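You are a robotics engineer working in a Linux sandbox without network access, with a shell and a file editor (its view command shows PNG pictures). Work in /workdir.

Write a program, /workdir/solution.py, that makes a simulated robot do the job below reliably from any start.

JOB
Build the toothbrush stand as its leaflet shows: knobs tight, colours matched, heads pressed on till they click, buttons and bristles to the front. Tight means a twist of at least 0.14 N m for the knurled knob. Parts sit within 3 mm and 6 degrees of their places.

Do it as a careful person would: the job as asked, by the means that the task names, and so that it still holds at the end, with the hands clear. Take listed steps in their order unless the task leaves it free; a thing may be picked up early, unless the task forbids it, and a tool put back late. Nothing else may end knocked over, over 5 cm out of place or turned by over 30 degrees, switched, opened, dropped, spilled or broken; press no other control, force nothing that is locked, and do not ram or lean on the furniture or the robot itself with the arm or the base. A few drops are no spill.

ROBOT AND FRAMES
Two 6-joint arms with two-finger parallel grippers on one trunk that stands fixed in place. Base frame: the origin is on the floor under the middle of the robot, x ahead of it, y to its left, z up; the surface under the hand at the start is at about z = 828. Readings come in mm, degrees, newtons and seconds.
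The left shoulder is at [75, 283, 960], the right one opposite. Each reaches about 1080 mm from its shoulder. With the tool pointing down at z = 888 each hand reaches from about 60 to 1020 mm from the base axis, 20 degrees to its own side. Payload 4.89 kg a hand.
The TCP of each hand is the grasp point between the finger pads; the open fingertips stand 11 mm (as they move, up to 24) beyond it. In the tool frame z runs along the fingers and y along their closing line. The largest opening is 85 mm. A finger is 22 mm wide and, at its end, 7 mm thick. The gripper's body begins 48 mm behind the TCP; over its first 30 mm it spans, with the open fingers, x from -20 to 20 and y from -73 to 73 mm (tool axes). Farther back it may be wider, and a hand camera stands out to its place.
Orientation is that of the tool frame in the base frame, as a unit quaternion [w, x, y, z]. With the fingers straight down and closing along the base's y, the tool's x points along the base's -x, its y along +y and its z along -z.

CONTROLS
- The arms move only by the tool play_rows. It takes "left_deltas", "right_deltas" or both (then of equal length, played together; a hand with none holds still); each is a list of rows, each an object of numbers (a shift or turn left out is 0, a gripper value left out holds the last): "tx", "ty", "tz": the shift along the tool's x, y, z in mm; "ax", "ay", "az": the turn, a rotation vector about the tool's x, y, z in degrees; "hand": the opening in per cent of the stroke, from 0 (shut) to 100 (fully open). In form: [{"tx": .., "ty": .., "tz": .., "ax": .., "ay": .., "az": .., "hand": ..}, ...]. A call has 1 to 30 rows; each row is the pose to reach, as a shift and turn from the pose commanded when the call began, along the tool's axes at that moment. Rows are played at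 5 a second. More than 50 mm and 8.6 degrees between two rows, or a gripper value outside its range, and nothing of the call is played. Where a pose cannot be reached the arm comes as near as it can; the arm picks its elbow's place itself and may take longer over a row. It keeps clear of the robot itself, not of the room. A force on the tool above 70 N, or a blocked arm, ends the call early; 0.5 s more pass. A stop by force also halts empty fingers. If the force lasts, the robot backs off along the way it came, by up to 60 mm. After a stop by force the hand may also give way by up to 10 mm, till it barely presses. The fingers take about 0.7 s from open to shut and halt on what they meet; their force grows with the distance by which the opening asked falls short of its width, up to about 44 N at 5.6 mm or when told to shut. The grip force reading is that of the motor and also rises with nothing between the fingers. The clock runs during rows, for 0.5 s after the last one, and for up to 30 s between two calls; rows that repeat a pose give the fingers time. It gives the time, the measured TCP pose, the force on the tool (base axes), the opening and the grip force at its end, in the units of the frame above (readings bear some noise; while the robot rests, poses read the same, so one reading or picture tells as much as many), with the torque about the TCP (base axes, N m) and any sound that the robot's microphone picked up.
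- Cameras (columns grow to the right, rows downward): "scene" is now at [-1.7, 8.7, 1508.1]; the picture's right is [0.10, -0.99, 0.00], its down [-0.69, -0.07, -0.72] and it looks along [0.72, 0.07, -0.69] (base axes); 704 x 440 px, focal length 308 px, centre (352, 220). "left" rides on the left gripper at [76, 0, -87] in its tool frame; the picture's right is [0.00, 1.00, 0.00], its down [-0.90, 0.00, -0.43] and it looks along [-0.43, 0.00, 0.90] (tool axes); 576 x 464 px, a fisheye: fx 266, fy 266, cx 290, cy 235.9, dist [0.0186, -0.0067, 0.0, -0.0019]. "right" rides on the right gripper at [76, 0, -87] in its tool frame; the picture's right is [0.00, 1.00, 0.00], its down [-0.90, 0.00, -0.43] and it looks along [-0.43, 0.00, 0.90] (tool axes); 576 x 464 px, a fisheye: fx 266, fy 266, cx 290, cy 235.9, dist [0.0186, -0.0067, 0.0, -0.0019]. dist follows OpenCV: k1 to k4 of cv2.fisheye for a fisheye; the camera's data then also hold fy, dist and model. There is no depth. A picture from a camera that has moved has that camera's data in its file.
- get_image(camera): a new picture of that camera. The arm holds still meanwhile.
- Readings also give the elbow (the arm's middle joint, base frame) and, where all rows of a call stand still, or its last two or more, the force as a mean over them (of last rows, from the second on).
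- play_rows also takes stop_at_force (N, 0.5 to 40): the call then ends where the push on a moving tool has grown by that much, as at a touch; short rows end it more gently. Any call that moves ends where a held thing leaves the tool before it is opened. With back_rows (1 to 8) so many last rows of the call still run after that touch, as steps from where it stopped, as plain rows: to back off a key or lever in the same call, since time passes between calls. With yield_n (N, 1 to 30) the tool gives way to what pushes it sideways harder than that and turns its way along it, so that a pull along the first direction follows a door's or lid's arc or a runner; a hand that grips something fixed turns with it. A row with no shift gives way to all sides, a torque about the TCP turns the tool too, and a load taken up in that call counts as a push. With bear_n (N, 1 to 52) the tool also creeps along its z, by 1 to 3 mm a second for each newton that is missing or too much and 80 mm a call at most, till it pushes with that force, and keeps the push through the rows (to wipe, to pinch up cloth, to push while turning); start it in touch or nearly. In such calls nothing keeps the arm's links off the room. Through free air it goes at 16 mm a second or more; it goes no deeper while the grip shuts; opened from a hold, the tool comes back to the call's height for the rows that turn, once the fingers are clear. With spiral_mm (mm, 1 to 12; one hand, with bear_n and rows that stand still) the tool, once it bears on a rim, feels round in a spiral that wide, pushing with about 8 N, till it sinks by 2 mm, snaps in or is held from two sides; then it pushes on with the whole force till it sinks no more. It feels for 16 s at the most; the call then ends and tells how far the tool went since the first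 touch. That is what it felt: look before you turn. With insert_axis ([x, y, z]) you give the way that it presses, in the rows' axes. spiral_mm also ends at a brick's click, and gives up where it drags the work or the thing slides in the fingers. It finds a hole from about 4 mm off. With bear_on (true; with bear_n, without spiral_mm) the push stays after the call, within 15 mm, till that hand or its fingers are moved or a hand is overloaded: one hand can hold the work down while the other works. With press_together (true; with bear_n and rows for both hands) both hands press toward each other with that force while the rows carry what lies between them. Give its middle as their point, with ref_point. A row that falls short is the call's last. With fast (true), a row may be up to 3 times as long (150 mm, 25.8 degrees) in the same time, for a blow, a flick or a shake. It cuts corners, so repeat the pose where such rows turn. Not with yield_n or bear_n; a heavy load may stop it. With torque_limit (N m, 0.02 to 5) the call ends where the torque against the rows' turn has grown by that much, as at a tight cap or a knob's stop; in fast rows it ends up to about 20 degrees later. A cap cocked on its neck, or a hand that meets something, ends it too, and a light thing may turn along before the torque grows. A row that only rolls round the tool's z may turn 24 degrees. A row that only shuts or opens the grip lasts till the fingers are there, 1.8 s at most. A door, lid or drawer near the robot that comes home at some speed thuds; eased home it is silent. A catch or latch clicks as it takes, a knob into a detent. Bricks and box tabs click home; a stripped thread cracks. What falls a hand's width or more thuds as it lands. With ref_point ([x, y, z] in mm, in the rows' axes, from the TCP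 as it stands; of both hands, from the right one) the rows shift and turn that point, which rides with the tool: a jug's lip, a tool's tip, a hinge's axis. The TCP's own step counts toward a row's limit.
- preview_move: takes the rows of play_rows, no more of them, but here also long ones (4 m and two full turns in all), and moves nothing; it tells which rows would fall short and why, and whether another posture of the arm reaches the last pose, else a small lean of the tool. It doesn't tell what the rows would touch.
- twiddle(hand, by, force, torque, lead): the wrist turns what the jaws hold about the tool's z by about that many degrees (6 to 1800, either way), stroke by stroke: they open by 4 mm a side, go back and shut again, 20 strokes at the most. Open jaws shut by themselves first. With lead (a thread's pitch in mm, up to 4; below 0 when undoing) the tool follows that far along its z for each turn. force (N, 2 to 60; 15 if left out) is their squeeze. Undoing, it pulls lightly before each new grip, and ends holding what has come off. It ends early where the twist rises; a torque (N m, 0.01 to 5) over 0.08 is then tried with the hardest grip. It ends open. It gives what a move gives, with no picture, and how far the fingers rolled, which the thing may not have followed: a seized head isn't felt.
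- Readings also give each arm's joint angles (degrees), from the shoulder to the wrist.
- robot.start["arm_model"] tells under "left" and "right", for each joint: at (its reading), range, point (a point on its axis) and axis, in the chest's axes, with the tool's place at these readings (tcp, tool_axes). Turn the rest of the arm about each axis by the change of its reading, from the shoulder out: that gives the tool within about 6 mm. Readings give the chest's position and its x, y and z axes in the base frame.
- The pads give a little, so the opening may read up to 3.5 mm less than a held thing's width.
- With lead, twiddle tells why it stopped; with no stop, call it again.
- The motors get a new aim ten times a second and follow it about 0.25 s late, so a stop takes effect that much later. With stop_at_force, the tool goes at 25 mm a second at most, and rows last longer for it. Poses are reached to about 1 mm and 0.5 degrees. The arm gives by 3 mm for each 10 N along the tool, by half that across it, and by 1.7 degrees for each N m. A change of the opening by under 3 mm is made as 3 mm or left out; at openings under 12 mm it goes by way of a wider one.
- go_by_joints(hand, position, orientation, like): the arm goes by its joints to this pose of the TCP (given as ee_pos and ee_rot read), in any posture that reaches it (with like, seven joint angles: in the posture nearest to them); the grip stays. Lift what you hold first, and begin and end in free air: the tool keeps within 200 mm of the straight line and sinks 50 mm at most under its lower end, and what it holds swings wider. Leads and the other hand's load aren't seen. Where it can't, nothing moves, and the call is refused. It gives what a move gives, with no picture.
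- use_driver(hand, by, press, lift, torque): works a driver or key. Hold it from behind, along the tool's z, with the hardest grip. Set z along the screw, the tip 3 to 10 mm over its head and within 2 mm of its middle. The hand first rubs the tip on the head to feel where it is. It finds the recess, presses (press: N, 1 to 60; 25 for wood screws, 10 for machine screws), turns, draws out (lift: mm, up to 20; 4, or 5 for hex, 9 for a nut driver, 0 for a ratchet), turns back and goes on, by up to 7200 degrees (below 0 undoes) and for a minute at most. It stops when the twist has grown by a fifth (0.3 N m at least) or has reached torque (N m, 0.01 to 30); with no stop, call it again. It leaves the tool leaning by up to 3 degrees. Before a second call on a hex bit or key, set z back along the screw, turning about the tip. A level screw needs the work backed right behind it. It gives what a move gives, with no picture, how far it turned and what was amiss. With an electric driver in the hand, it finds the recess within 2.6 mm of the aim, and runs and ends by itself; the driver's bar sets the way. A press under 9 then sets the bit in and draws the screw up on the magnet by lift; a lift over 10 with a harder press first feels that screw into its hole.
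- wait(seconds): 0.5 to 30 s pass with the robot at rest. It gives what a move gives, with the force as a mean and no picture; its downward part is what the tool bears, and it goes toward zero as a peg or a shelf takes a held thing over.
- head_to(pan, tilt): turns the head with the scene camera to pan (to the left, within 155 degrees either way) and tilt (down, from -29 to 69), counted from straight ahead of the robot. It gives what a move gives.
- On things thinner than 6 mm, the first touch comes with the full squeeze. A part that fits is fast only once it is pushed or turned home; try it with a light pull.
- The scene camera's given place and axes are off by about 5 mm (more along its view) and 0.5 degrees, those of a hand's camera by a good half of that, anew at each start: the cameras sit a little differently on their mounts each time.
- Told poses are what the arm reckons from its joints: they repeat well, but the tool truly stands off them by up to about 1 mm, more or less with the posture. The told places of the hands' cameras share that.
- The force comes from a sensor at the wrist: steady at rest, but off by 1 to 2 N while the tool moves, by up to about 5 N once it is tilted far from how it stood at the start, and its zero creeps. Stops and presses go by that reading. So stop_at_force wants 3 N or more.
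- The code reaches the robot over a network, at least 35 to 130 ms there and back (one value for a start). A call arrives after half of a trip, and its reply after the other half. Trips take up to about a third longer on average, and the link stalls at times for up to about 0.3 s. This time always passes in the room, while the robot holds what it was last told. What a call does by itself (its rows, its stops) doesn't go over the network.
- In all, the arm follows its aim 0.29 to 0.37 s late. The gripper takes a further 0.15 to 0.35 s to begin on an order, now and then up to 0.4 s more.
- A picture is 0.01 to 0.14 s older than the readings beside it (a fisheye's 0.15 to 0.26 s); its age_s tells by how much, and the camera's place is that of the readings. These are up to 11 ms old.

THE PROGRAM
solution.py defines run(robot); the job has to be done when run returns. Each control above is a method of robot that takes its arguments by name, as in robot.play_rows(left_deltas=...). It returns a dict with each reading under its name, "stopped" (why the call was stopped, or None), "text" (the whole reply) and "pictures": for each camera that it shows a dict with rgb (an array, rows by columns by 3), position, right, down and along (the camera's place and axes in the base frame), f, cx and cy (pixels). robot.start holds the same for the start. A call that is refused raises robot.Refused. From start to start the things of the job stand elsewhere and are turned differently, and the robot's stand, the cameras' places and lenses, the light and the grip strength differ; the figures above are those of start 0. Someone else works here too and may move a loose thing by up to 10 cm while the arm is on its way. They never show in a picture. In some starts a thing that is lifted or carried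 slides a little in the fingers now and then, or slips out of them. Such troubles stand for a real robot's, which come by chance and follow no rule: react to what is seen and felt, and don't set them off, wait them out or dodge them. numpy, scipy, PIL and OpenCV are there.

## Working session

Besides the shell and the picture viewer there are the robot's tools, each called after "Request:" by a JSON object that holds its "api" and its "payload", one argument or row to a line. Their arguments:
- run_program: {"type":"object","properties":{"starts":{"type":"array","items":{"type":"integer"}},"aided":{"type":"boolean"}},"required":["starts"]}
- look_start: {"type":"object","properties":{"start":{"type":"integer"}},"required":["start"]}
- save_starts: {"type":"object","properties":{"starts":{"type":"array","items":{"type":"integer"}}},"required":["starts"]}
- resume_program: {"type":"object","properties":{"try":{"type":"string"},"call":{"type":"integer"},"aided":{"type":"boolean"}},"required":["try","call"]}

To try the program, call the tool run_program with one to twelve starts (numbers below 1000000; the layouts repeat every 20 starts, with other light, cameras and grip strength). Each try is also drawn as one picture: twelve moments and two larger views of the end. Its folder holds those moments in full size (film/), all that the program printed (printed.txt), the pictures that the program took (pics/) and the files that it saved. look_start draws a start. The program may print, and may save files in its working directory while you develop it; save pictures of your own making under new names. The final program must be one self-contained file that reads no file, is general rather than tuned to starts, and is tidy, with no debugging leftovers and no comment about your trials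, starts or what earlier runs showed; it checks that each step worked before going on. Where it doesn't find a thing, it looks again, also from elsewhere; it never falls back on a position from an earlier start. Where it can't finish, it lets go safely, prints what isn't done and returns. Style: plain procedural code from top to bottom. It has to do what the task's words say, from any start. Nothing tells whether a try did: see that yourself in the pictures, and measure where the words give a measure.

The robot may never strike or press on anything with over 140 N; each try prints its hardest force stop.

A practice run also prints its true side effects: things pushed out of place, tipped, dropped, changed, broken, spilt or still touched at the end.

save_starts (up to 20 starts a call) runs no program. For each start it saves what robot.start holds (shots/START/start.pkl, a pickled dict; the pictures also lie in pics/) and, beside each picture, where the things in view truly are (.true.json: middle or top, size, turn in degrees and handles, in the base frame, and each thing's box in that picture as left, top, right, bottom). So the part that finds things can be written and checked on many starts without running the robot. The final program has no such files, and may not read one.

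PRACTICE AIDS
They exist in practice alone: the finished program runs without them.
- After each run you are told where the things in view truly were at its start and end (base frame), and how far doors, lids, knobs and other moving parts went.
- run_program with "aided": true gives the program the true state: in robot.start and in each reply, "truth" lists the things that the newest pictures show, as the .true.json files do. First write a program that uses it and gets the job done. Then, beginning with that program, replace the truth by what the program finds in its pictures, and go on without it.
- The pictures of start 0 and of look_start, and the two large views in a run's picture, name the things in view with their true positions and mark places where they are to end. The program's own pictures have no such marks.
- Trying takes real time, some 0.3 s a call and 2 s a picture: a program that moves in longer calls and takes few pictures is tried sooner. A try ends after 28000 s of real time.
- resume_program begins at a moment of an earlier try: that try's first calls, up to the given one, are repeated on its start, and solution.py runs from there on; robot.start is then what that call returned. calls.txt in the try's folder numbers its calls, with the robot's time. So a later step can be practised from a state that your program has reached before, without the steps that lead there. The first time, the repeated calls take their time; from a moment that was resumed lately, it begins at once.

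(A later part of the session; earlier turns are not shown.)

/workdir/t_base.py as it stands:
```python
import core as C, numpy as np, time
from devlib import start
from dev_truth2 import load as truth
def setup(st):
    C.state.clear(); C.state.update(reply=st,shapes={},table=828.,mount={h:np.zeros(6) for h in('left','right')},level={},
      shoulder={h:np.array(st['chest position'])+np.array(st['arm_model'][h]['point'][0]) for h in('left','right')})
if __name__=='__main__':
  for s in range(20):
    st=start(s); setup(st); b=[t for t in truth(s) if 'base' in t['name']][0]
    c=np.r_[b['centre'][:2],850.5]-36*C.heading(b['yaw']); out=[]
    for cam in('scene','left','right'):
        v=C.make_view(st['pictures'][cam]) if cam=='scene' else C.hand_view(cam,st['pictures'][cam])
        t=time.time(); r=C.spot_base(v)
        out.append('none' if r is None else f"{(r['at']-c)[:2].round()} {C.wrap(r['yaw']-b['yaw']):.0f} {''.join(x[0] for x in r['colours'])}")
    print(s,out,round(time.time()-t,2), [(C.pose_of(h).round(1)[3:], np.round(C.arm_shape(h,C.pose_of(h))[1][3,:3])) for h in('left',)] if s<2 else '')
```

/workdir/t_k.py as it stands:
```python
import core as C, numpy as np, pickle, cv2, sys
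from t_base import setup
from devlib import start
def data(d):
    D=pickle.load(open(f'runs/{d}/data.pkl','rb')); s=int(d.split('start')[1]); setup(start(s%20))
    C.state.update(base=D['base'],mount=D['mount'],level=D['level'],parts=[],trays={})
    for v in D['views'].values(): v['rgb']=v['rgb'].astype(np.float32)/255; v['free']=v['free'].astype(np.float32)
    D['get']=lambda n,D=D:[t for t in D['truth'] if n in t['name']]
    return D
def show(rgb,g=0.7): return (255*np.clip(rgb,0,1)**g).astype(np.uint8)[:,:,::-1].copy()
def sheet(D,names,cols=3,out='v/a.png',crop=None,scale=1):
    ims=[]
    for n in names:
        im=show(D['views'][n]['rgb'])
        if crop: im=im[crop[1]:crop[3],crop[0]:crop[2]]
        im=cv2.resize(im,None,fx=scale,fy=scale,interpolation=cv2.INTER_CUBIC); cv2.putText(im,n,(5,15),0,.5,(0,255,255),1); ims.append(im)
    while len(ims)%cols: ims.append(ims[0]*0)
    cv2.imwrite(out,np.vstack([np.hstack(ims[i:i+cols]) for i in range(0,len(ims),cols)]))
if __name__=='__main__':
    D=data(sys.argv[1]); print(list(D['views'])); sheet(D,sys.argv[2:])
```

Request:
{"api": "run_program", "payload": {
  "starts": [8,18,12,17],
  "aided": true
}}

```text
start 8: the program crashed; ended at 109 s after 75 calls; force stops 0; side effects: none; picture: runs/010_start8/film.png
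truly, at the start (base frame, mm): toothbrush stand base middle [658.0, -12.0, 876.0], turned -87.0 degrees; spacer tube middle [593.0, 428.0, 859.0], turned 13.0 degrees; spacer tube middle [586.0, 298.0, 859.0], turned 62.0 degrees; bamboo rack plate middle [730.0, 320.0, 850.0], turned -85.0 degrees; rinsing beaker middle [633.0, 233.0, 874.0], turned -14.0 degrees; blue brush handle middle [702.0, -382.0, 907.0], turned -96.0 degrees; pink brush handle middle [716.0, -259.0, 907.0], turned -96.0 degrees; green brush handle middle [696.0, -444.0, 907.0], turned -96.0 degrees; orange brush handle middle [709.0, -321.0, 907.0], turned -96.0 degrees; knurled knob middle [608.0, 340.0, 841.0], turned -85.0 degrees; knurled knob middle [663.0, 345.0, 841.0], turned -85.0 degrees; blue brush head middle [612.0, -310.0, 866.0], turned -96.0 degrees; pink brush head middle [599.0, -433.0, 866.0], turned -96.0 degrees; green brush head middle [619.0, -248.0, 866.0], turned -96.0 degrees; orange brush head middle [606.0, -372.0, 866.0], turned -96.0 degrees; toothbrush tray middle [656.0, -346.0, 841.0], turned -96.0 degrees
truly, at the end (base frame, mm): toothbrush stand base middle [658.0, -12.0, 876.0], turned -87.0 degrees; spacer tube middle [650.0, 130.0, 877.0], turned -95.0 degrees; spacer tube middle [661.0, -81.0, 877.0], turned 61.0 degrees; bamboo rack plate middle [656.0, 25.0, 909.0], turned -87.0 degrees; rinsing beaker middle [633.0, 233.0, 874.0], turned -14.0 degrees; blue brush handle middle [702.0, -382.0, 907.0], turned -96.0 degrees; pink brush handle middle [716.0, -259.0, 907.0], turned -96.0 degrees; green brush handle middle [696.0, -444.0, 907.0], turned -96.0 degrees; orange brush handle middle [709.0, -321.0, 907.0], turned -96.0 degrees; knurled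 knob middle [650.0, 130.0, 927.0], turned 113.0 degrees; knurled knob middle [663.0, 345.0, 841.0], turned -85.0 degrees; blue brush head middle [612.0, -310.0, 866.0], turned -96.0 degrees; pink brush head middle [599.0, -433.0, 866.0], turned -96.0 degrees; green brush head middle [619.0, -248.0, 866.0], turned -96.0 degrees; orange brush head middle [606.0, -372.0, 866.0], turned -96.0 degrees; stand parts tray middle [666.0, 315.0, 837.0], turned -85.0 degrees
Traceback (most recent call last):
  File "solution.py", line 894, in run
    {8:expA,18:expB,12:expC,17:expD}[s](get)
    ~~~~~~~~~~~~~~~~~~~~~~~~~~~~~~~~~~~^^^^^
  File "solution.py", line 818, in expA
    play(h,[make_row((0,0,0),(0,0,-60*k)) for k in (1,2,3,4,5,5)],fast=True); rep('back',h)
    ~~~~^^^^^^^^^^^^^^^^^^^^^^^^^^^^^^^^^^^^^^^^^^^^^^^^^^^^^^^^^^^^^^^^^^^^
  File "solution.py", line 737, in play
    r=_play(hand,rows,**o); p,A=CMD[hand]; w=rows[-1]
  File "solution.py", line 201, in play
    return call("play_rows", **{hand + "_deltas": rows}, **options)
  File "solution.py", line 168, in call
    reply = getattr(state["robot"], name)(**arguments)
Refused: row 1 steps farther than a row can; nothing moved

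start 18: the program ran to its end; ended at 84 s after 64 calls; force stops 0; side effects: none; picture: runs/010_start18/film.png
truly, at the start (base frame, mm): toothbrush stand base middle [729.0, -23.0, 876.0], turned 100.0 degrees; spacer tube middle [639.0, 404.0, 859.0], turned -44.0 degrees; spacer tube middle [681.0, 366.0, 859.0], turned 43.0 degrees; bamboo rack plate middle [730.0, 296.0, 850.0], turned -95.0 degrees; rinsing beaker middle [617.0, 245.0, 874.0], turned -50.0 degrees; blue brush handle middle [710.0, -376.0, 907.0], turned -93.0 degrees; pink brush handle middle [717.0, -252.0, 907.0], turned -93.0 degrees; green brush handle middle [706.0, -438.0, 907.0], turned -93.0 degrees; orange brush handle middle [713.0, -314.0, 907.0], turned -93.0 degrees; knurled knob middle [613.0, 336.0, 841.0], turned -95.0 degrees; knurled knob middle [668.0, 332.0, 841.0], turned -95.0 degrees; blue brush head middle [616.0, -308.0, 866.0], turned -93.0 degrees; pink brush head middle [609.0, -432.0, 866.0], turned -93.0 degrees; green brush head middle [620.0, -246.0, 866.0], turned -93.0 degrees; orange brush head middle [613.0, -370.0, 866.0], turned -93.0 degrees; stand parts tray middle [665.0, 302.0, 837.0], turned -95.0 degrees
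truly, at the end (base frame, mm): toothbrush stand base middle [729.0, -23.0, 876.0], turned 100.0 degrees; spacer tube middle [639.0, 404.0, 859.0], turned -44.0 degrees; spacer tube middle [681.0, 366.0, 859.0], turned 43.0 degrees; bamboo rack plate middle [730.0, 296.0, 850.0], turned -95.0 degrees; rinsing beaker middle [617.0, 245.0, 874.0], turned -50.0 degrees; blue brush handle middle [711.0, -375.0, 907.0], turned -93.0 degrees; pink brush handle middle [717.0, -251.0, 907.0], turned -93.0 degrees; green brush handle middle [706.0, -438.0, 907.0], turned -93.0 degrees; orange brush handle middle [714.0, -314.0, 907.0], turned -93.0 degrees; knurled knob middle [613.0, 336.0, 841.0], turned -95.0 degrees; knurled knob middle [668.0, 332.0, 841.0], turned -95.0 degrees; blue brush head middle [709.0, -375.0, 996.0], turned -93.0 degrees; pink brush head middle [716.0, -252.0, 1001.0], turned -63.0 degrees; green brush head middle [620.0, -246.0, 866.0], turned -93.0 degrees; orange brush head middle [712.0, -314.0, 996.0], turned -93.0 degrees; toothbrush tray middle [662.0, -342.0, 841.0], turned -93.0 degrees

start 12: the program ran to its end; ended at 151 s after 93 calls; force stops 0; side effects: tb orange on the floor; picture: runs/010_start12/film.png
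truly, at the start (base frame, mm): toothbrush stand base middle [643.0, 29.0, 876.0], turned -84.0 degrees; spacer tube middle [599.0, 324.0, 859.0], turned 39.0 degrees; spacer tube middle [625.0, 285.0, 859.0], turned 123.0 degrees; bamboo rack plate middle [685.0, 343.0, 850.0], turned -94.0 degrees; rinsing beaker middle [555.0, 261.0, 874.0], turned 151.0 degrees; blue brush handle middle [671.0, -329.0, 907.0], turned -90.0 degrees; pink brush handle middle [671.0, -205.0, 907.0], turned -90.0 degrees; green brush handle middle [670.0, -391.0, 907.0], turned -90.0 degrees; orange brush handle middle [671.0, -267.0, 907.0], turned -90.0 degrees; knurled knob middle [568.0, 382.0, 841.0], turned -94.0 degrees; knurled knob middle [623.0, 378.0, 841.0], turned -94.0 degrees; blue brush head middle [574.0, -266.0, 866.0], turned -90.0 degrees; pink brush head middle [574.0, -390.0, 866.0], turned -90.0 degrees; green brush head middle [574.0, -204.0, 866.0], turned -90.0 degrees; orange brush head middle [574.0, -328.0, 866.0], turned -90.0 degrees; toothbrush tray middle [621.0, -298.0, 841.0], turned -90.0 degrees
truly, at the end (base frame, mm): toothbrush stand base middle [643.0, 29.0, 876.0], turned -84.0 degrees; spacer tube middle [599.0, 324.0, 859.0], turned 39.0 degrees; spacer tube middle [625.0, 285.0, 859.0], turned 123.0 degrees; bamboo rack plate middle [685.0, 343.0, 850.0], turned -94.0 degrees; rinsing beaker middle [555.0, 261.0, 874.0], turned 151.0 degrees; blue brush handle middle [671.0, -329.0, 907.0], turned -90.0 degrees; pink brush handle middle [621.0, -126.0, 925.0], turned -90.0 degrees; green brush handle middle [670.0, -391.0, 907.0], turned -90.0 degrees; orange brush handle middle [525.0, -1457.0, 13.0], turned 122.0 degrees; knurled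 knob middle [568.0, 382.0, 841.0], turned -94.0 degrees; knurled knob middle [623.0, 378.0, 841.0], turned -94.0 degrees; blue brush head middle [654.0, 20.0, 858.0], turned -44.0 degrees; pink brush head middle [588.0, -152.0, 839.0], turned 0.0 degrees; green brush head middle [574.0, -205.0, 866.0], turned -82.0 degrees; orange brush head middle [574.0, -329.0, 866.0], turned -83.0 degrees; stand parts tray middle [620.0, 348.0, 837.0], turned -94.0 degrees

start 17: the program ran to its end; ended at 173 s after 111 calls; force stops 0; side effects: none; picture: runs/010_start17/film.png
truly, at the start (base frame, mm): toothbrush stand base middle [656.0, 17.0, 876.0], turned 128.0 degrees; spacer tube middle [626.0, 454.0, 859.0], turned -99.0 degrees; spacer tube middle [668.0, 351.0, 859.0], turned 86.0 degrees; bamboo rack plate middle [731.0, 346.0, 850.0], turned -99.0 degrees; rinsing beaker middle [594.0, 311.0, 874.0], turned -132.0 degrees; blue brush handle middle [721.0, -332.0, 907.0], turned -84.0 degrees; pink brush handle middle [709.0, -209.0, 907.0], turned -84.0 degrees; green brush handle middle [727.0, -394.0, 907.0], turned -84.0 degrees; orange brush handle middle [715.0, -271.0, 907.0], turned -84.0 degrees; knurled knob middle [600.0, 412.0, 841.0], turned -157.0 degrees; knurled knob middle [674.0, 404.0, 841.0], turned 110.0 degrees; blue brush head middle [618.0, -280.0, 866.0], turned -84.0 degrees; pink brush head middle [631.0, -403.0, 866.0], turned -84.0 degrees; green brush head middle [612.0, -218.0, 866.0], turned -84.0 degrees; orange brush head middle [624.0, -342.0, 866.0], turned -84.0 degrees; stand parts tray middle [666.0, 356.0, 837.0], turned -99.0 degrees
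truly, at the end (base frame, mm): toothbrush stand base middle [656.0, 17.0, 876.0], turned 128.0 degrees; spacer tube middle [560.0, -60.0, 835.0], turned 89.0 degrees; spacer tube middle [708.0, -77.0, 857.0], turned 32.0 degrees; bamboo rack plate middle [734.0, 360.0, 850.0], turned -96.0 degrees; rinsing beaker middle [798.0, -14.0, 856.0], turned -60.0 degrees; blue brush handle middle [721.0, -332.0, 907.0], turned -84.0 degrees; pink brush handle middle [709.0, -209.0, 907.0], turned -84.0 degrees; green brush handle middle [727.0, -394.0, 907.0], turned -84.0 degrees; orange brush handle middle [715.0, -271.0, 907.0], turned -84.0 degrees; knurled knob middle [821.0, 219.0, 839.0], turned 13.0 degrees; knurled knob middle [698.0, 56.0, 837.0], turned 131.0 degrees; blue brush head middle [618.0, -280.0, 866.0], turned -84.0 degrees; pink brush head middle [631.0, -403.0, 866.0], turned -84.0 degrees; green brush head middle [612.0, -218.0, 866.0], turned -84.0 degrees; orange brush head middle [624.0, -342.0, 866.0], turned -84.0 degrees; silver ring middle [831.0, -41.0, 832.0], turned -90.0 degrees
```

```bash
cd /workdir; f(){ cut -c1-260 | sed 's/stopped in row/sir/; s/; the commanded pose.*//; s/the force on the tool changed by as much as was asked/FORCE/'; }; cat runs/010_start8/out.txt | grep -v 'shut\|^up\|pre \|^down' | f; echo; cat runs/010_start18/out.txt | grep -v 'shut\|^up\|pre \|^down' | f
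```

```text
    S0held spacer ([593.0, 428.0, 968.0], 10.0, 0)
      settle [ 0.23 -0.33 -3.81 -0.11 -0.11] [ 0.23 -0.43 -0.51 -0.11 -0.11]
      settle [ 0.23 -0.43 -0.51 -0.11 -0.11] [ 0.23  0.57 -0.21  0.46 -0.11]
      settle [ 0.23  0.57 -0.21  0.46 -0.11] [-0.57 -0.63 -0.21 -0.11  0.34]
over: t=21.3 [651.2, 131.4, 976.2, 0.1, -0.3] F=[0.2, 0.4, -0.7] M=[-0.05, 0.04, 0.0] op=15.7 g=52.1
    S0over spacer ([652.0, 131.0, 956.0], -80.0, 0)
try: t=22.9 [651.4, 130.9, 961.8, 0.1, -0.3] F=[0.3, 0.1, 0.1] M=[-0.04, 0.02, -0.02] op=15.7 g=51.8
home: t=24.8 [650.8, 130.6, 897.1, 0.1, -0.5] F=[1.9, -0.3, 1.3] M=[-0.02, -0.01, 0.0] op=15.1 g=52.1
    S0done spacer ([651.0, 131.0, 877.0], -95.0, 0)
    S1held spacer ([585.0, 298.0, 969.0], 61.0, 1)
      settle [ 1.73  0.43 -4.91  0.34  0.46] [ 0.23  0.73 -0.31 -0.11 -0.11]
      settle [ 0.23  0.73 -0.31 -0.11 -0.11] [ 0.33 -0.27 -0.01 -0.11 -0.11]
      settle [ 0.33 -0.27 -0.01 -0.11 -0.11] [-0.67 -0.47 -0.01 -0.11 -0.11]
over: t=45.1 [661.7, -80.5, 976.0, 0.1, 0.1] F=[0.2, 0.4, -0.4] M=[-0.04, 0.03, 0.0] op=15.9 g=51.5
    S1over spacer ([661.0, -81.0, 957.0], 61.0, 0)
try: t=46.8 [661.6, -80.8, 962.2, 0.1, 0.1] F=[0.1, 0.3, -0.1] M=[-0.07, -0.04, 0.01] op=15.9 g=51.3
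home: t=48.7 [661.9, -81.0, 897.1, 0.1, 0.0] F=[2.6, -0.6, 3.7] M=[0.02, 0.02, 0.01] op=15.9 g=51.4
    S1done spacer ([661.0, -81.0, 877.0], 60.0, 0)
    Pheld plate ([730.0, 321.0, 961.0], -85.0, 1)
in hand [ -0.28  -0.37 -13.89] -0.02 -0.004 0.925
      settle [ 0.91  0.07 -5.67  0.08 -0.08] [-0.29  0.17 -0.37  0.08 -0.08]
      settle [-0.29  0.17 -0.37  0.08 -0.08] [-0.29  0.17  0.03  0.08 -0.08]
      settle [-0.29  0.17  0.03  0.08 -0.08] [ 0.81 -0.23  0.33  0.08  0.41]
      settle [ 0.81 -0.23  0.33  0.08  0.41] [-0.49  0.37 -0.17  0.08 -0.08]
over: t=72.4 [656.6, 24.9, 951.6, 92.8, 0.1] F=[0.1, 0.1, 0.0] M=[-0.01, 0.01, 0.02] op=48.1 g=51.2
    Pover plate ([657.0, 25.0, 934.0], -87.0, 1)
[656.10535176  25.26839945 947.42852792  92.8333376    0.        ]
try: t=74.2 [656.9, 24.9, 941.6, 92.8, 0.1] F=[-0.5, 0.2, 0.0] M=[-0.04, -0.06, 0.0] op=48.1 g=51.0
    Ptry plate ([657.0, 25.0, 923.0], -87.0, 0)
home: t=76.1 [656.9, 25.0, 926.8, 92.8, 0.1] F=[0.2, 0.0, 0.9] M=[0.03, 0.03, 0.0] op=48.1 g=51.5
     ["sir 5 (left hand): FORCE
    Phome plate ([657.0, 25.0, 909.0], -87.0, 0)
    Pdone plate ([657.0, 25.0, 909.0], -87.0, 0)
    Kheld knob ([609.0, 340.0, 952.0], -85.0, 1)
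      settle [ 0.33  0.47 -3.41  0.03  0.26] [ 0.23  0.27 -0.21  0.13 -0.12]
      settle [ 0.23  0.27 -0.21  0.13 -0.12] [-0.57 -0.83 -0.41  0.18 -0.07]
      settle [-0.57 -0.83 -0.41  0.18 -0.07] [ 0.33  0.87  1.09 -0.33 -0.12]
over: t=100.2 [650.3, 129.9, 954.9, 135.3, 0.1] F=[0.0, 0.5, -0.3] M=[-0.07, 0.0, 0.0] op=21.6 g=51.5
    Kover knob ([651.0, 130.0, 937.0], 50.0, 1)
try: t=101.9 [650.7, 129.9, 949.8, 135.3, 0.1] F=[0.6, 0.5, -0.5] M=[-0.08, 0.07, 0.01] op=21.6 g=51.3
     ["sir 5 (left hand): FORCE
    Ktry knob ([651.0, 130.0, 932.0], 50.0, 1)
grip: t=103.9 [651.0, 130.4, 949.9, 135.4, 0.2] F=[3.4, -0.2, -0.6] M=[-0.01, -0.06, 0.01] op=21.6 g=18.0
stroke 0: t=107.4 [649.8, 130.1, 949.4, -165.1, -0.1] F=[-2.8, -0.2, -0.7] M=[0.02, 0.05, 0.02] op=21.6 g=18.0
    Ks0 knob ([650.0, 130.0, 927.0], 113.0, 0)
open: t=109.0 [650.9, 130.0, 950.2, -164.8, 0.1] F=[0.9, 0.1, -0.2] M=[-0.01, 0.16, 0.0] op=30.8 g=0.1

    side0 green brush head ([620.0, -246.0, 866.0], -93.0, 0)
    side1 green brush head ([620.0, -246.0, 866.0], -93.0, 0)
    h0held pink brush head ([609.0, -432.0, 926.0], -93.0, 1)
over: t=25.8 [716.8, -250.6, 1037.7, -3.1, -0.1] F=[-0.7, -0.8, -0.3] M=[0.1, -0.11, -0.02] op=12.7 g=44.5
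    h0over pink brush head ([717.0, -250.0, 1020.0], -93.0, 0)
try: t=27.4 [717.1, -250.8, 1026.6, -3.1, -0.1] F=[-0.5, 0.2, -0.8] M=[-0.03, -0.11, 0.0] op=12.7 g=44.7
     ["sir 4 (right hand): FORCE
    h0try pink brush head ([717.0, -251.0, 1009.0], -93.0, 0)
bear30: t=28.8 [716.9, -250.9, 1019.1, -3.1, -0.4] F=[-1.6, -0.2, 14.2] M=[-0.04, -0.07, -0.02] op=12.7 g=43.8
    h0bear pink brush head ([717.0, -251.0, 1002.0], -93.0, 0)
bear45: t=30.3 [716.9, -250.7, 1013.6, -3.1, -0.7] F=[-3.9, -1.3, 34.5] M=[0.01, 0.01, 0.01] op=12.7 g=44.4
     ['heard: snap']
['stopped', 'text', 'time', 'left_ee_pos', 'left_ee_rot', 'left_contact_force', 'left_mean force', 'left_ft_torque', 'left_opening', 'left_gripper_force', 'left_joint angles', 'left_elbow', 'right_ee_pos', 'right_ee_rot', 'right_contact_force', 'right_mean for
    h0pushed pink brush head ([717.0, -251.0, 996.0], -93.0, 0)
relief: t=31.9 [717.2, -250.8, 1013.7, -3.1, -0.4] F=[-1.6, -0.7, 7.0] M=[0.02, -0.09, 0.01] op=12.7 g=44.5
open: t=34.1 [717.3, -250.9, 1013.7, -3.1, -0.2] F=[-0.9, -0.4, -0.1] M=[0.05, -0.15, 0.01] op=30.5 g=0.1
    h0done pink brush head ([716.0, -252.0, 996.0], -93.0, 0)
    h1held orange brush head ([612.0, -370.0, 927.0], -94.0, 0)
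over: t=47.4 [712.6, -313.8, 1038.8, -2.8, -25.0] F=[-0.1, -0.7, 0.2] M=[0.09, -0.04, 0.04] op=12.7 g=44.4
    h1over orange brush head ([712.0, -314.0, 1022.0], -93.0, 0)
try: t=49.0 [712.8, -313.8, 1025.5, -2.8, -25.0] F=[0.3, -1.3, -0.8] M=[0.12, 0.01, 0.07] op=12.7 g=45.2
     ["sir 5 (right hand): FORCE
    h1try orange brush head ([712.0, -314.0, 1008.0], -93.0, 0)
push: t=50.7 [713.2, -313.7, 1020.0, -2.8, -25.2] F=[-1.0, -1.0, 10.0] M=[0.08, 0.03, 0.04] op=12.7 g=45.0
     ['heard: pop']
push: t=52.0 [713.0, -313.3, 1019.0, -2.7, -25.4] F=[-1.9, -1.2, 16.8] M=[0.09, 0.0, 0.05] op=12.7 g=44.2
push: t=53.4 [713.1, -313.5, 1017.9, -2.7, -25.5] F=[-2.7, -1.2, 22.8] M=[0.08, -0.01, 0.04] op=12.7 g=44.1
push: t=54.7 [712.8, -313.2, 1013.0, -2.7, -25.5] F=[-2.1, -1.0, 24.6] M=[0.02, 0.22, 0.02] op=12.7 g=45.0
     ['heard: snap']
['stopped', 'text', 'time', 'left_ee_pos', 'left_ee_rot', 'left_contact_force', 'left_ft_torque', 'left_opening', 'left_gripper_force', 'left_joint angles', 'left_elbow', 'right_ee_pos', 'right_ee_rot', 'right_contact_force', 'right_ft_torque', 'right_opening'
    h1pushed orange brush head ([713.0, -313.0, 996.0], -93.0, 1)
relief: t=56.2 [713.3, -313.3, 1013.1, -2.8, -25.2] F=[-0.3, -0.7, 6.0] M=[0.03, 0.08, 0.02] op=12.7 g=44.6
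open: t=58.3 [713.3, -313.4, 1013.1, -2.8, -25.1] F=[0.4, -0.4, 0.9] M=[0.03, 0.07, 0.02] op=30.5 g=0.1
    h1done orange brush head ([712.0, -314.0, 996.0], -93.0, 1)
    h2held blue brush head ([617.0, -308.0, 926.0], -93.0, 0)
over: t=71.0 [710.0, -374.0, 1042.9, -3.3, -15.0] F=[-0.2, -0.6, 0.8] M=[0.06, -0.03, 0.03] op=12.7 g=44.1
    h2over blue brush head ([710.0, -374.0, 1021.0], -93.0, 0)
try: t=72.6 [709.8, -374.1, 1030.9, -3.3, -15.0] F=[-0.1, -0.6, -0.7] M=[0.05, -0.03, 0.02] op=12.7 g=44.4
     ["sir 5 (right hand): FORCE
    h2try blue brush head ([709.0, -374.0, 1009.0], -93.0, 1)
push: t=74.3 [710.5, -374.3, 1025.1, -3.3, -15.3] F=[-0.8, -1.3, 8.2] M=[0.14, -0.03, 0.05] op=12.7 g=44.7
push: t=75.6 [710.3, -374.1, 1023.9, -3.3, -15.5] F=[-1.6, -1.2, 16.1] M=[0.09, -0.05, 0.04] op=12.7 g=44.9
push: t=77.0 [710.4, -374.3, 1022.6, -3.3, -15.8] F=[-1.6, -2.1, 22.9] M=[0.19, -0.06, 0.05] op=12.7 g=44.8
push: t=78.3 [710.3, -374.6, 1017.7, -3.3, -15.8] F=[-1.4, -1.3, 23.6] M=[0.11, -0.13, 0.01] op=12.7 g=44.6
     ['heard: snap']
['stopped', 'text', 'time', 'left_ee_pos', 'left_ee_rot', 'left_contact_force', 'left_ft_torque', 'left_opening', 'left_gripper_force', 'left_joint angles', 'left_elbow', 'right_ee_pos', 'right_ee_rot', 'right_contact_force', 'right_ft_torque', 'right_opening'
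    h2pushed blue brush head ([710.0, -375.0, 996.0], -93.0, 1)
relief: t=79.8 [710.2, -374.6, 1017.8, -3.3, -15.5] F=[0.1, -0.8, 4.8] M=[0.1, -0.24, 0.01] op=12.7 g=44.2
open: t=82.1 [710.0, -374.6, 1017.8, -3.3, -15.5] F=[0.0, -0.9, 0.2] M=[0.11, -0.05, 0.01] op=30.5 g=0.0
    h2done blue brush head ([709.0, -375.0, 996.0], -93.0, 1)
```

```bash
cd /workdir; sed -n 3,37p runs/010_start17/log.txt | sed 's/left n=//; s/rot=.*pos=/ /' | cut -c1-170; grep -h 'v0\|v2\|held \|dropped\|heard\|carry\|C._' runs/010_start17/out.txt runs/010_start12/out.txt | cut -c1-140
```

```text
6.4 1 last=[0.2 0.  0.  0. ] m-c=[-0.04 -0.19 -0.28]  [678.0, -12.3, 1050.4, 0.11, 0.11] j=[24.8, 36.2, 0.0, 55.4, 91.4, 90.0, 24.8]
7.3 1 last=[0.2 0.  0.  0. ] m-c=[ 0.21 -0.19 -0.28]  [678.0, -12.3, 1050.4, 0.11, 0.11] j=[24.8, 36.2, 0.0, 55.4, 91.4, 90.0, 24.8]
8.2 1 last=[0.2 0.  0.  0. ] m-c=[ 0.46 -0.19 -0.28]  [678.0, -12.3, 1050.4, 0.11, 0.11] j=[24.8, 36.2, 0.0, 55.4, 91.4, 90.0, 24.8]
9.2 1 last=[0.2 0.  0.  0. ] m-c=[ 0.71 -0.19 -0.28]  [678.0, -12.3, 1050.4, 0.11, 0.11] j=[24.8, 36.2, 0.0, 55.4, 91.4, 90.0, 24.8]
10.1 1 last=[0.2 0.  0.  0. ] m-c=[-0.04 -0.29 -0.28]  [677.0, -12.4, 1050.4, 0.11, 0.11] j=[24.8, 36.0, 0.0, 55.6, 91.5, 90.0, 24.9]
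11.0 1 last=[0.2 0.  0.  0. ] m-c=[ 0.21 -0.29 -0.28]  [677.0, -12.4, 1050.4, 0.11, 0.11] j=[24.8, 36.0, 0.0, 55.6, 91.5, 90.0, 24.9]
11.9 1 last=[0.2 0.  0.  0. ] m-c=[ 0.36 -0.29 -0.28]  [676.9, -12.4, 1050.4, 0.11, 0.11] j=[24.8, 36.0, 0.0, 55.6, 91.5, 90.0, 24.9]
12.8 1 last=[0.2 0.  0.  0. ] m-c=[ 0.71 -0.29 -0.28]  [677.0, -12.4, 1050.4, 0.11, 0.11] j=[24.8, 36.0, 0.0, 55.6, 91.5, 90.0, 24.9]
13.7 1 last=[0.  0.2 0.  0. ] m-c=[ 0.61 -0.54 -0.28]  [676.9, -12.4, 1050.4, 0.11, 0.11] j=[24.8, 36.0, 0.0, 55.6, 91.5, 90.0, 24.9]
14.6 1 last=[0.  0.2 0.  0. ] m-c=[ 0.61 -0.79 -0.28]  [676.9, -12.4, 1050.4, 0.11, 0.11] j=[24.8, 36.0, 0.0, 55.6, 91.5, 90.0, 24.9]
15.5 1 last=[0.  0.2 0.  0. ] m-c=[ 0.61 -1.04 -0.28]  [676.9, -12.4, 1050.4, 0.11, 0.11] j=[24.8, 36.0, 0.0, 55.6, 91.5, 90.0, 24.9]
16.4 1 last=[0.  0.2 0.  0. ] m-c=[ 0.81 -0.19  0.12]  [677.1, -11.3, 1050.8, 0.11, 0.11] j=[24.7, 35.9, 0.0, 55.8, 91.6, 90.0, 24.8]
17.3 1 last=[0.  0.2 0.  0. ] m-c=[ 0.81 -0.44  0.02]  [677.1, -11.3, 1050.7, 0.11, 0.11] j=[24.7, 35.9, 0.0, 55.8, 91.6, 90.0, 24.8]
18.2 1 last=[0.  0.2 0.  0. ] m-c=[ 0.81 -0.69  0.02]  [677.1, -11.3, 1050.7, 0.11, 0.11] j=[24.7, 35.9, 0.0, 55.8, 91.6, 90.0, 24.8]
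19.1 1 last=[0.  0.2 0.  0. ] m-c=[ 0.81 -0.94  0.02]  [677.1, -11.3, 1050.7, 0.11, 0.11] j=[24.7, 35.9, 0.0, 55.8, 91.6, 90.0, 24.8]
20.0 1 last=[0.  0.2 0.  0. ] m-c=[ 0.81 -1.19  0.02]  [677.1, -11.3, 1050.7, 0.11, 0.11] j=[24.7, 35.9, 0.0, 55.8, 91.6, 90.0, 24.8]
20.9 1 last=[0.  0.  0.  0.1] m-c=[ 0.81 -1.19  0.02]  [677.1, -11.3, 1050.7, 0.11, 0.11] j=[24.7, 35.9, 0.0, 55.8, 91.6, 90.0, 24.8]
21.9 1 last=[0.  0.  0.  0.1] m-c=[ 0.81 -1.19  0.02]  [677.1, -11.3, 1050.7, -0.34, 0.11] j=[24.7, 35.9, 0.0, 55.8, 91.6, 90.0, 24.3]
22.8 1 last=[0.  0.  0.  0.1] m-c=[ 0.81 -1.19  0.02]  [677.1, -11.3, 1050.7, -0.34, 0.11] j=[24.7, 35.9, 0.0, 55.8, 91.6, 90.0, 24.3]
23.7 1 last=[0.  0.  0.  0.1] m-c=[ 0.81 -1.19  0.02]  [677.1, -11.3, 1050.7, -0.34, 0.11] j=[24.7, 35.9, 0.0, 55.8, 91.6, 90.0, 24.3]
24.6 1 last=[0.  0.  0.  0.1] m-c=[ 0.81 -1.19  0.02]  [677.1, -11.3, 1050.7, -0.34, 0.11] j=[24.7, 35.9, 0.0, 55.8, 91.6, 90.0, 24.3]
25.5 1 last=[0.  0.  0.  0.1] m-c=[ 0.81 -1.19  0.02]  [677.1, -11.3, 1050.7, -0.92, 0.12] j=[24.7, 35.9, 0.0, 55.8, 91.6, 90.0, 23.8]
26.4 1 last=[0.  0.  0.  0.1] m-c=[ 0.81 -1.19  0.02]  [677.1, -11.3, 1050.7, -0.92, 0.12] j=[24.7, 35.9, 0.0, 55.8, 91.6, 90.0, 23.8]
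27.3 1 last=[0.  0.  0.  0.1] m-c=[ 0.81 -1.19  0.02]  [677.1, -11.3, 1050.7, -0.92, 0.12] j=[24.7, 35.9, 0.0, 55.8, 91.6, 90.0, 23.8]
28.6 3 last=[0.2 0.  0.  0. ] m-c=[-0.09 -1.29  0.62]  [676.0, -11.4, 1051.3, -0.92, 0.12] j=[24.7, 35.8, 0.0, 55.9, 91.6, 90.0, 23.8]
29.9 3 last=[0.2 0.  0.  0. ] m-c=[ 0.11 -1.3   0.42]  [676.0, -11.4, 1051.1, -0.92, 0.12] j=[24.7, 35.8, 0.0, 55.9, 91.6, 90.0, 23.8]
31.2 3 last=[0.2 0.  0.  0. ] m-c=[ 0.31 -0.5   0.42]  [676.0, -10.6, 1051.1, -0.92, 0.12] j=[24.7, 35.7, 0.0, 56.0, 91.6, 90.0, 23.8]
32.5 3 last=[0.2 0.  0.  0. ] m-c=[ 0.51 -0.6   0.52]  [676.0, -10.7, 1051.2, -0.92, 0.12] j=[24.7, 35.7, 0.0, 55.9, 91.6, 90.0, 23.8]
33.8 3 last=[0.2 0.  0.  0. ] m-c=[ 0.71 -0.61  0.42]  [676.0, -10.7, 1051.1, -0.92, 0.12] j=[24.7, 35.8, 0.0, 55.9, 91.6, 90.0, 23.8]
35.1 3 last=[0.2 0.  0.  0. ] m-c=[ 0.71 -0.61  0.32]  [675.8, -10.7, 1051.0, -0.92, 0.12] j=[24.7, 35.7, 0.0, 56.0, 91.6, 90.0, 23.8]
36.4 3 last=[0.2 0.  0.  0. ] m-c=[ 0.51 -0.61  0.42]  [675.4, -10.7, 1051.1, -1.15, 0.0] j=[24.7, 35.6, 0.0, 56.2, 91.8, 90.0, 23.6]
37.8 3 last=[0.2 0.  0.  0. ] m-c=[ 0.71 -0.72  0.62]  [675.4, -10.8, 1051.3, -1.03, 0.0] j=[24.7, 35.6, 0.0, 56.3, 91.9, 90.0, 23.7]
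39.1 3 last=[0.2 0.  0.  0. ] m-c=[-0.19 -0.72  0.42]  [674.3, -10.8, 1051.1, -0.92, 0.0] j=[24.7, 35.4, 0.0, 56.5, 92.0, 90.0, 23.8]
40.4 3 last=[0.2 0.  0.  0. ] m-c=[ 0.41 -0.92  0.02]  [674.7, -11.0, 1050.7, -1.15, 0.0] j=[24.7, 35.5, 0.0, 56.5, 92.0, 90.0, 23.6]
44.2 15 last=[ 58.  463.9  61.7  -1.1] m-c=[ 0.42 -1.06  0.32]  [624.5, 453.7, 989.3, 0.23, -0.11] j=[-17.2, 11.5, 0.0, 100.3, 111.9, 89.9, -17.0]
    D0held spacer ([627.0, 455.0, 969.0], -89.0, 1)
dropped: t=56.2 [620.4, 169.3, 986.0, 0.2, -0.2] F=[-0.4, 0.1, -0.3] M=[0.0, -0.09, 0.0] op=68.0 g=0.1
    D0v0 spacer ([560.0, -60.0, 835.0], 89.0, 90)
    D0v2 spacer ([560.0, -60.0, 835.0], 89.0, 90)
    D1held knob ([600.0, 413.0, 950.0], -145.0, 1)
dropped: t=82.8 [721.0, 190.6, 966.8, 0.3, -0.0] F=[-0.4, -0.6, 0.5] M=[0.1, -0.06, 0.01] op=68.0 g=0.1
     ['heard: thud']
    D1v0 knob ([821.0, 219.0, 839.0], 13.0, 86)
    D1v2 knob ([821.0, 219.0, 839.0], 13.0, 86)
    D2held spacer ([669.0, 352.0, 970.0], 90.0, 0)
dropped: t=109.7 [679.5, -12.2, 988.5, -0.0, -0.3] F=[-0.5, 0.0, 0.4] M=[0.0, -0.08, 0.01] op=68.8 g=0.2
     ['heard: thud']
    D2v0 spacer ([708.0, -77.0, 857.0], 32.0, 90)
    D2v2 spacer ([708.0, -77.0, 857.0], 32.0, 90)
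    D3held knob ([674.0, 405.0, 952.0], 110.0, 0)
dropped: t=137.2 [659.8, 47.5, 965.3, 0.2, -0.2] F=[-0.7, -0.4, 0.6] M=[0.06, -0.1, -0.02] op=68.4 g=0.1
    D3v0 knob ([698.0, 56.0, 837.0], 131.0, 0)
    D3v2 knob ([698.0, 56.0, 837.0], 131.0, 0)
    D4held beaker ([594.0, 312.0, 985.0], -133.0, 0)
dropped: t=162.2 [640.7, 179.8, 975.5, 0.3, 0.0] F=[-0.4, -0.2, 0.1] M=[0.04, -0.06, -0.01] op=68.0 g=0.1
    D4v0 beaker ([798.0, -14.0, 856.0], -60.0, 90)
    D4v2 beaker ([798.0, -14.0, 856.0], -60.0, 90)
    D0held pink brush head ([573.0, -390.0, 976.0], -90.0, 0)
dropped: t=16.0 [599.5, -109.8, 1049.2, -0.0, -0.1] F=[0.4, -0.5, -0.3] M=[0.07, 0.07, 0.01] op=67.8 g=0.1
     ['heard: thud']
    D0v0 pink brush head ([588.0, -152.0, 840.0], 0.0, 78)
    D0v2 pink brush head ([588.0, -152.0, 840.0], 0.0, 78)
    D1held blue brush head ([574.0, -266.0, 976.0], -90.0, 0)
dropped: t=42.0 [641.1, 104.2, 1051.3, -0.2, 0.0] F=[0.0, -0.2, -0.3] M=[0.04, 0.03, 0.01] op=68.5 g=0.0
     ['heard: thud']
    D1v0 blue brush head ([641.0, 61.0, 884.0], -89.0, 0)
    D1v2 blue brush head ([641.0, 61.0, 884.0], -89.0, 0)
    C0held orange brush head ([574.0, -328.0, 975.0], -91.0, 0)
carry: t=67.9 [639.4, 65.0, 1059.8, -0.1, 0.1] F=[0.4, 0.2, -0.4] M=[-0.05, 0.07, 0.0] op=12.8 g=45.0
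    C0_0a orange brush head ([639.0, 65.0, 1043.0], -91.0, 0)
carry: t=72.0 [574.6, -328.8, 1054.2, 0.5, 0.0] F=[0.3, 0.9, -0.3] M=[-0.14, 0.08, 0.0] op=12.8 g=44.6
    C0_0b orange brush head ([574.0, -329.0, 1037.0], -90.0, 0)
carry: t=76.4 [639.1, 65.5, 1059.4, -0.1, -0.0] F=[0.1, -0.1, -0.2] M=[0.01, 0.03, -0.01] op=12.8 g=45.2
    C0_1a orange brush head ([639.0, 65.0, 1043.0], -91.0, 0)
carry: t=80.5 [575.0, -329.1, 1050.7, 0.3, -0.1] F=[0.2, 0.3, -0.2] M=[-0.03, 0.06, 0.02] op=12.8 g=44.8
    C0_1b orange brush head ([575.0, -329.0, 1034.0], -90.0, 0)
    C1held green brush head ([574.0, -205.0, 976.0], -91.0, 1)
carry: t=94.8 [638.7, 65.2, 1060.3, -0.1, 0.0] F=[-0.2, 0.2, 0.2] M=[-0.02, -0.01, -0.01] op=12.8 g=44.8
    C1_0a green brush head ([639.0, 65.0, 1044.0], -91.0, 0)
carry: t=98.2 [575.4, -205.1, 1053.1, -0.1, 0.0] F=[0.4, 0.3, -0.4] M=[-0.03, 0.11, 0.0] op=12.8 g=44.8
    C1_0b green brush head ([575.0, -205.0, 1037.0], -91.0, 0)
carry: t=101.7 [638.5, 66.0, 1058.4, 0.3, 0.0] F=[0.0, 0.4, -0.5] M=[-0.07, 0.03, 0.0] op=12.8 g=44.7
    C1_1a green brush head ([639.0, 66.0, 1042.0], -90.0, 0)
carry: t=105.1 [574.1, -204.9, 1051.8, -0.1, -0.1] F=[0.2, 0.2, 0.0] M=[-0.03, 0.06, 0.0] op=12.8 g=44.9
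    C1_1b green brush head ([574.0, -205.0, 1036.0], -90.0, 0)
    D2held pink brush handle ([671.0, -206.0, 1017.0], -90.0, 1)
dropped: t=119.1 [619.6, -90.2, 1037.9, 0.5, -0.3] F=[0.1, 0.1, -0.3] M=[-0.03, 0.02, 0.01] op=68.5 g=0.0
    D2v0 pink brush handle ([621.0, -126.0, 925.0], -90.0, 0)
    D2v2 pink brush handle ([621.0, -126.0, 925.0], -90.0, 0)
    D3held orange brush handle ([671.0, -267.0, 1017.0], -90.0, 0)
dropped: t=144.3 [637.1, 105.1, 1037.3, 0.3, -0.1] F=[0.2, -0.4, 0.0] M=[0.04, 0.02, 0.0] op=68.5 g=0.1
    D3v0 orange brush handle ([226.0, -311.0, 13.0], -71.0, 90)
    D3v2 orange brush handle ([525.0, -1457.0, 13.0], 122.0, 90)
```

```bash
cd /workdir; python3 - <<'E'
from t_k import *
D=data('010_start18')
for n,v in D['views'].items():
    print(n,[(t['name'][:1]+t['name'][-3:],t['centre'],t['yaw'],t['tilt']) for t in v['truth'] if 'pink' in t['name']])
sheet(D,['side0','side1','h0done','h1over','h1try','h1pushed'],cols=3)
E
```

```text
side0 [('pdle', [717.0, -252.0, 907.0], -93.0, 0), ('pead', [609.0, -432.0, 866.0], -93.0, 0)]
side1 [('pdle', [717.0, -252.0, 907.0], -93.0, 0), ('pead', [609.0, -432.0, 866.0], -93.0, 0)]
h0pre [('pdle', [717.0, -252.0, 907.0], -93.0, 0), ('pead', [609.0, -432.0, 866.0], -93.0, 0)]
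h0shut [('pdle', [717.0, -252.0, 907.0], -93.0, 0), ('pead', [609.0, -432.0, 866.0], -93.0, 0)]
h0held [('pdle', [717.0, -252.0, 907.0], -93.0, 0), ('pead', [609.0, -432.0, 926.0], -93.0, 1)]
h0over [('pdle', [717.0, -252.0, 907.0], -93.0, 0), ('pead', [717.0, -250.0, 1020.0], -93.0, 0)]
h0try [('pdle', [718.0, -251.0, 908.0], -93.0, 1), ('pead', [717.0, -251.0, 1009.0], -93.0, 0)]
h0bear [('pdle', [718.0, -251.0, 907.0], -93.0, 1), ('pead', [717.0, -251.0, 1002.0], -93.0, 0)]
h0pushed [('pdle', [718.0, -251.0, 907.0], -93.0, 1), ('pead', [717.0, -251.0, 996.0], -93.0, 0)]
h0done [('pdle', [718.0, -252.0, 907.0], -93.0, 0), ('pead', [716.0, -252.0, 996.0], -93.0, 0)]
h1pre [('pdle', [718.0, -252.0, 907.0], -90.0, 0), ('pead', [713.0, -262.0, 996.0], -83.0, 18)]
h1shut [('pdle', [718.0, -252.0, 907.0], -98.0, 0), ('pead', [712.0, -261.0, 997.0], -91.0, 16)]
h1held [('pdle', [718.0, -252.0, 907.0], -99.0, 0), ('pead', [712.0, -260.0, 998.0], -92.0, 16)]
h1over [('pdle', [718.0, -252.0, 907.0], -99.0, 0), ('pead', [712.0, -260.0, 998.0], -92.0, 15)]
h1try [('pdle', [718.0, -252.0, 907.0], -99.0, 0), ('pead', [712.0, -260.0, 999.0], -92.0, 14)]
h1pushed [('pdle', [717.0, -251.0, 907.0], -93.0, 0), ('pead', [716.0, -252.0, 1001.0], -63.0, 1)]
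h1done [('pdle', [717.0, -251.0, 907.0], -93.0, 0), ('pead', [716.0, -252.0, 1001.0], -63.0, 1)]
h2pre [('pdle', [717.0, -251.0, 907.0], -93.0, 0), ('pead', [716.0, -252.0, 1001.0], -63.0, 1)]
h2shut [('pdle', [717.0, -251.0, 907.0], -93.0, 0), ('pead', [716.0, -252.0, 1001.0], -63.0, 1)]
h2held [('pdle', [717.0, -251.0, 907.0], -93.0, 0), ('pead', [716.0, -252.0, 1001.0], -63.0, 1)]
h2over [('pdle', [717.0, -251.0, 907.0], -93.0, 0), ('pead', [716.0, -252.0, 1001.0], -63.0, 1)]
h2try [('pdle', [717.0, -251.0, 907.0], -93.0, 0), ('pead', [716.0, -252.0, 1001.0], -63.0, 1)]
h2pushed [('pdle', [717.0, -251.0, 907.0], -93.0, 0), ('pead', [716.0, -252.0, 1001.0], -63.0, 0)]
h2done [('pdle', [717.0, -251.0, 907.0], -93.0, 0), ('pead', [716.0, -252.0, 1001.0], -63.0, 0)]
```

View /workdir/v/a.png

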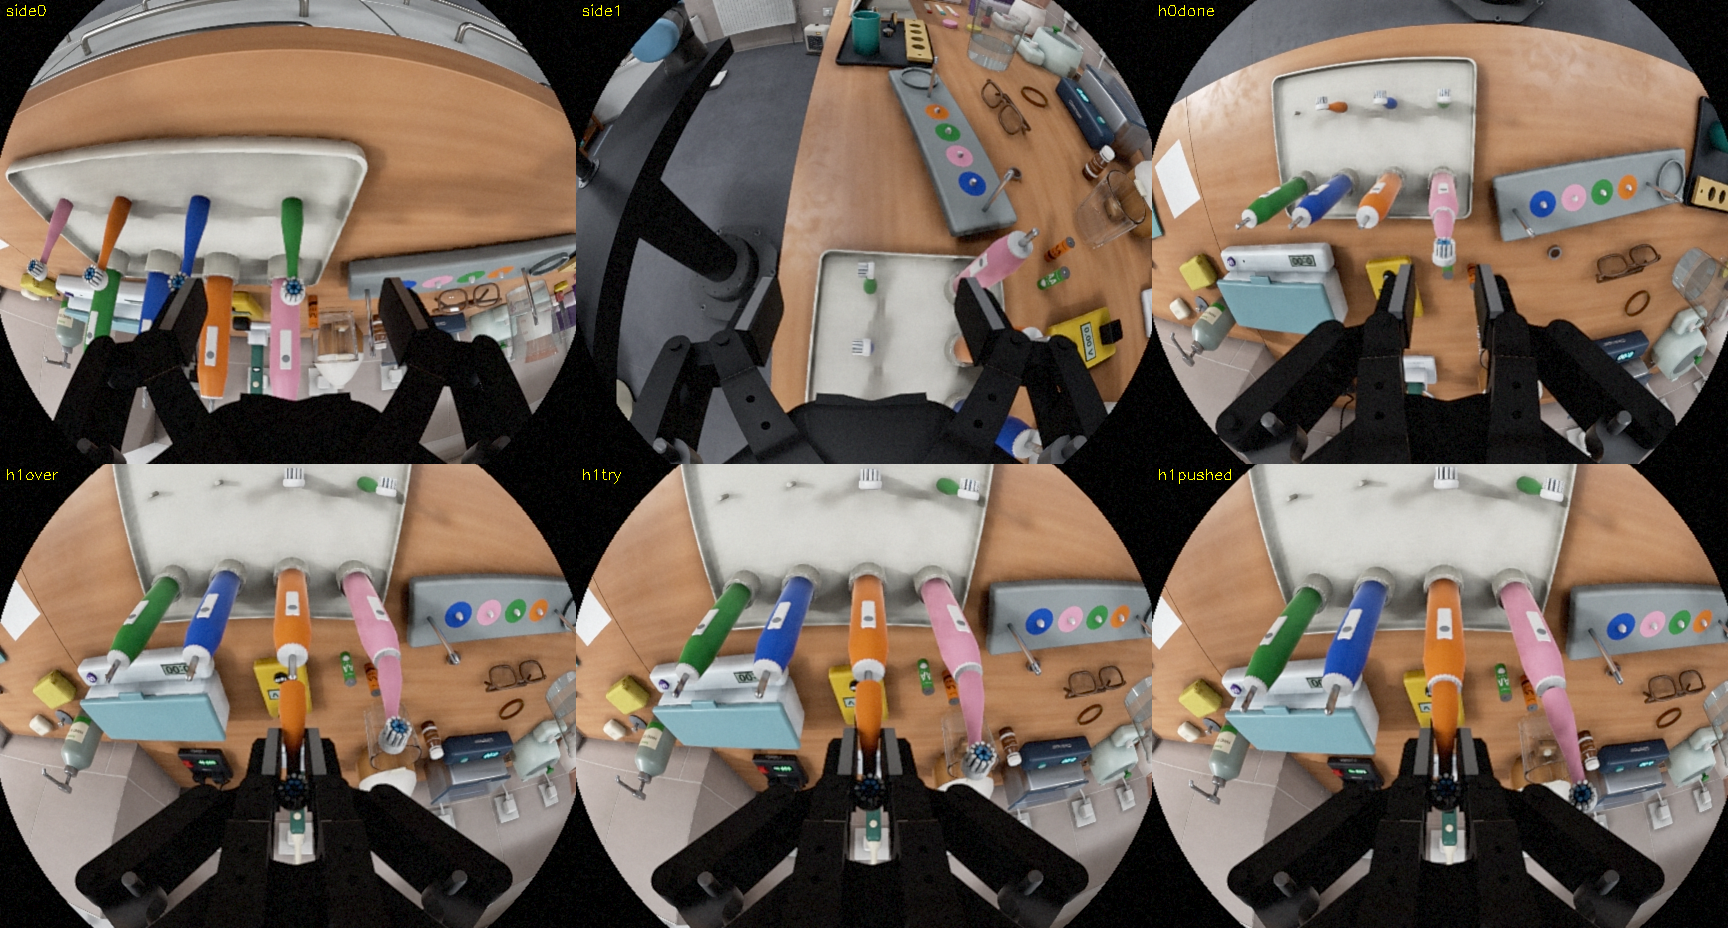

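```bash
cd /workdir; python3 - <<'E'
from t_k import *
D=data('010_start17')
sheet(D,['D0v0','D0v1','D1v1','D2v1','D3v1','D4v0'],cols=3)
E
```

```text
(no output)
```

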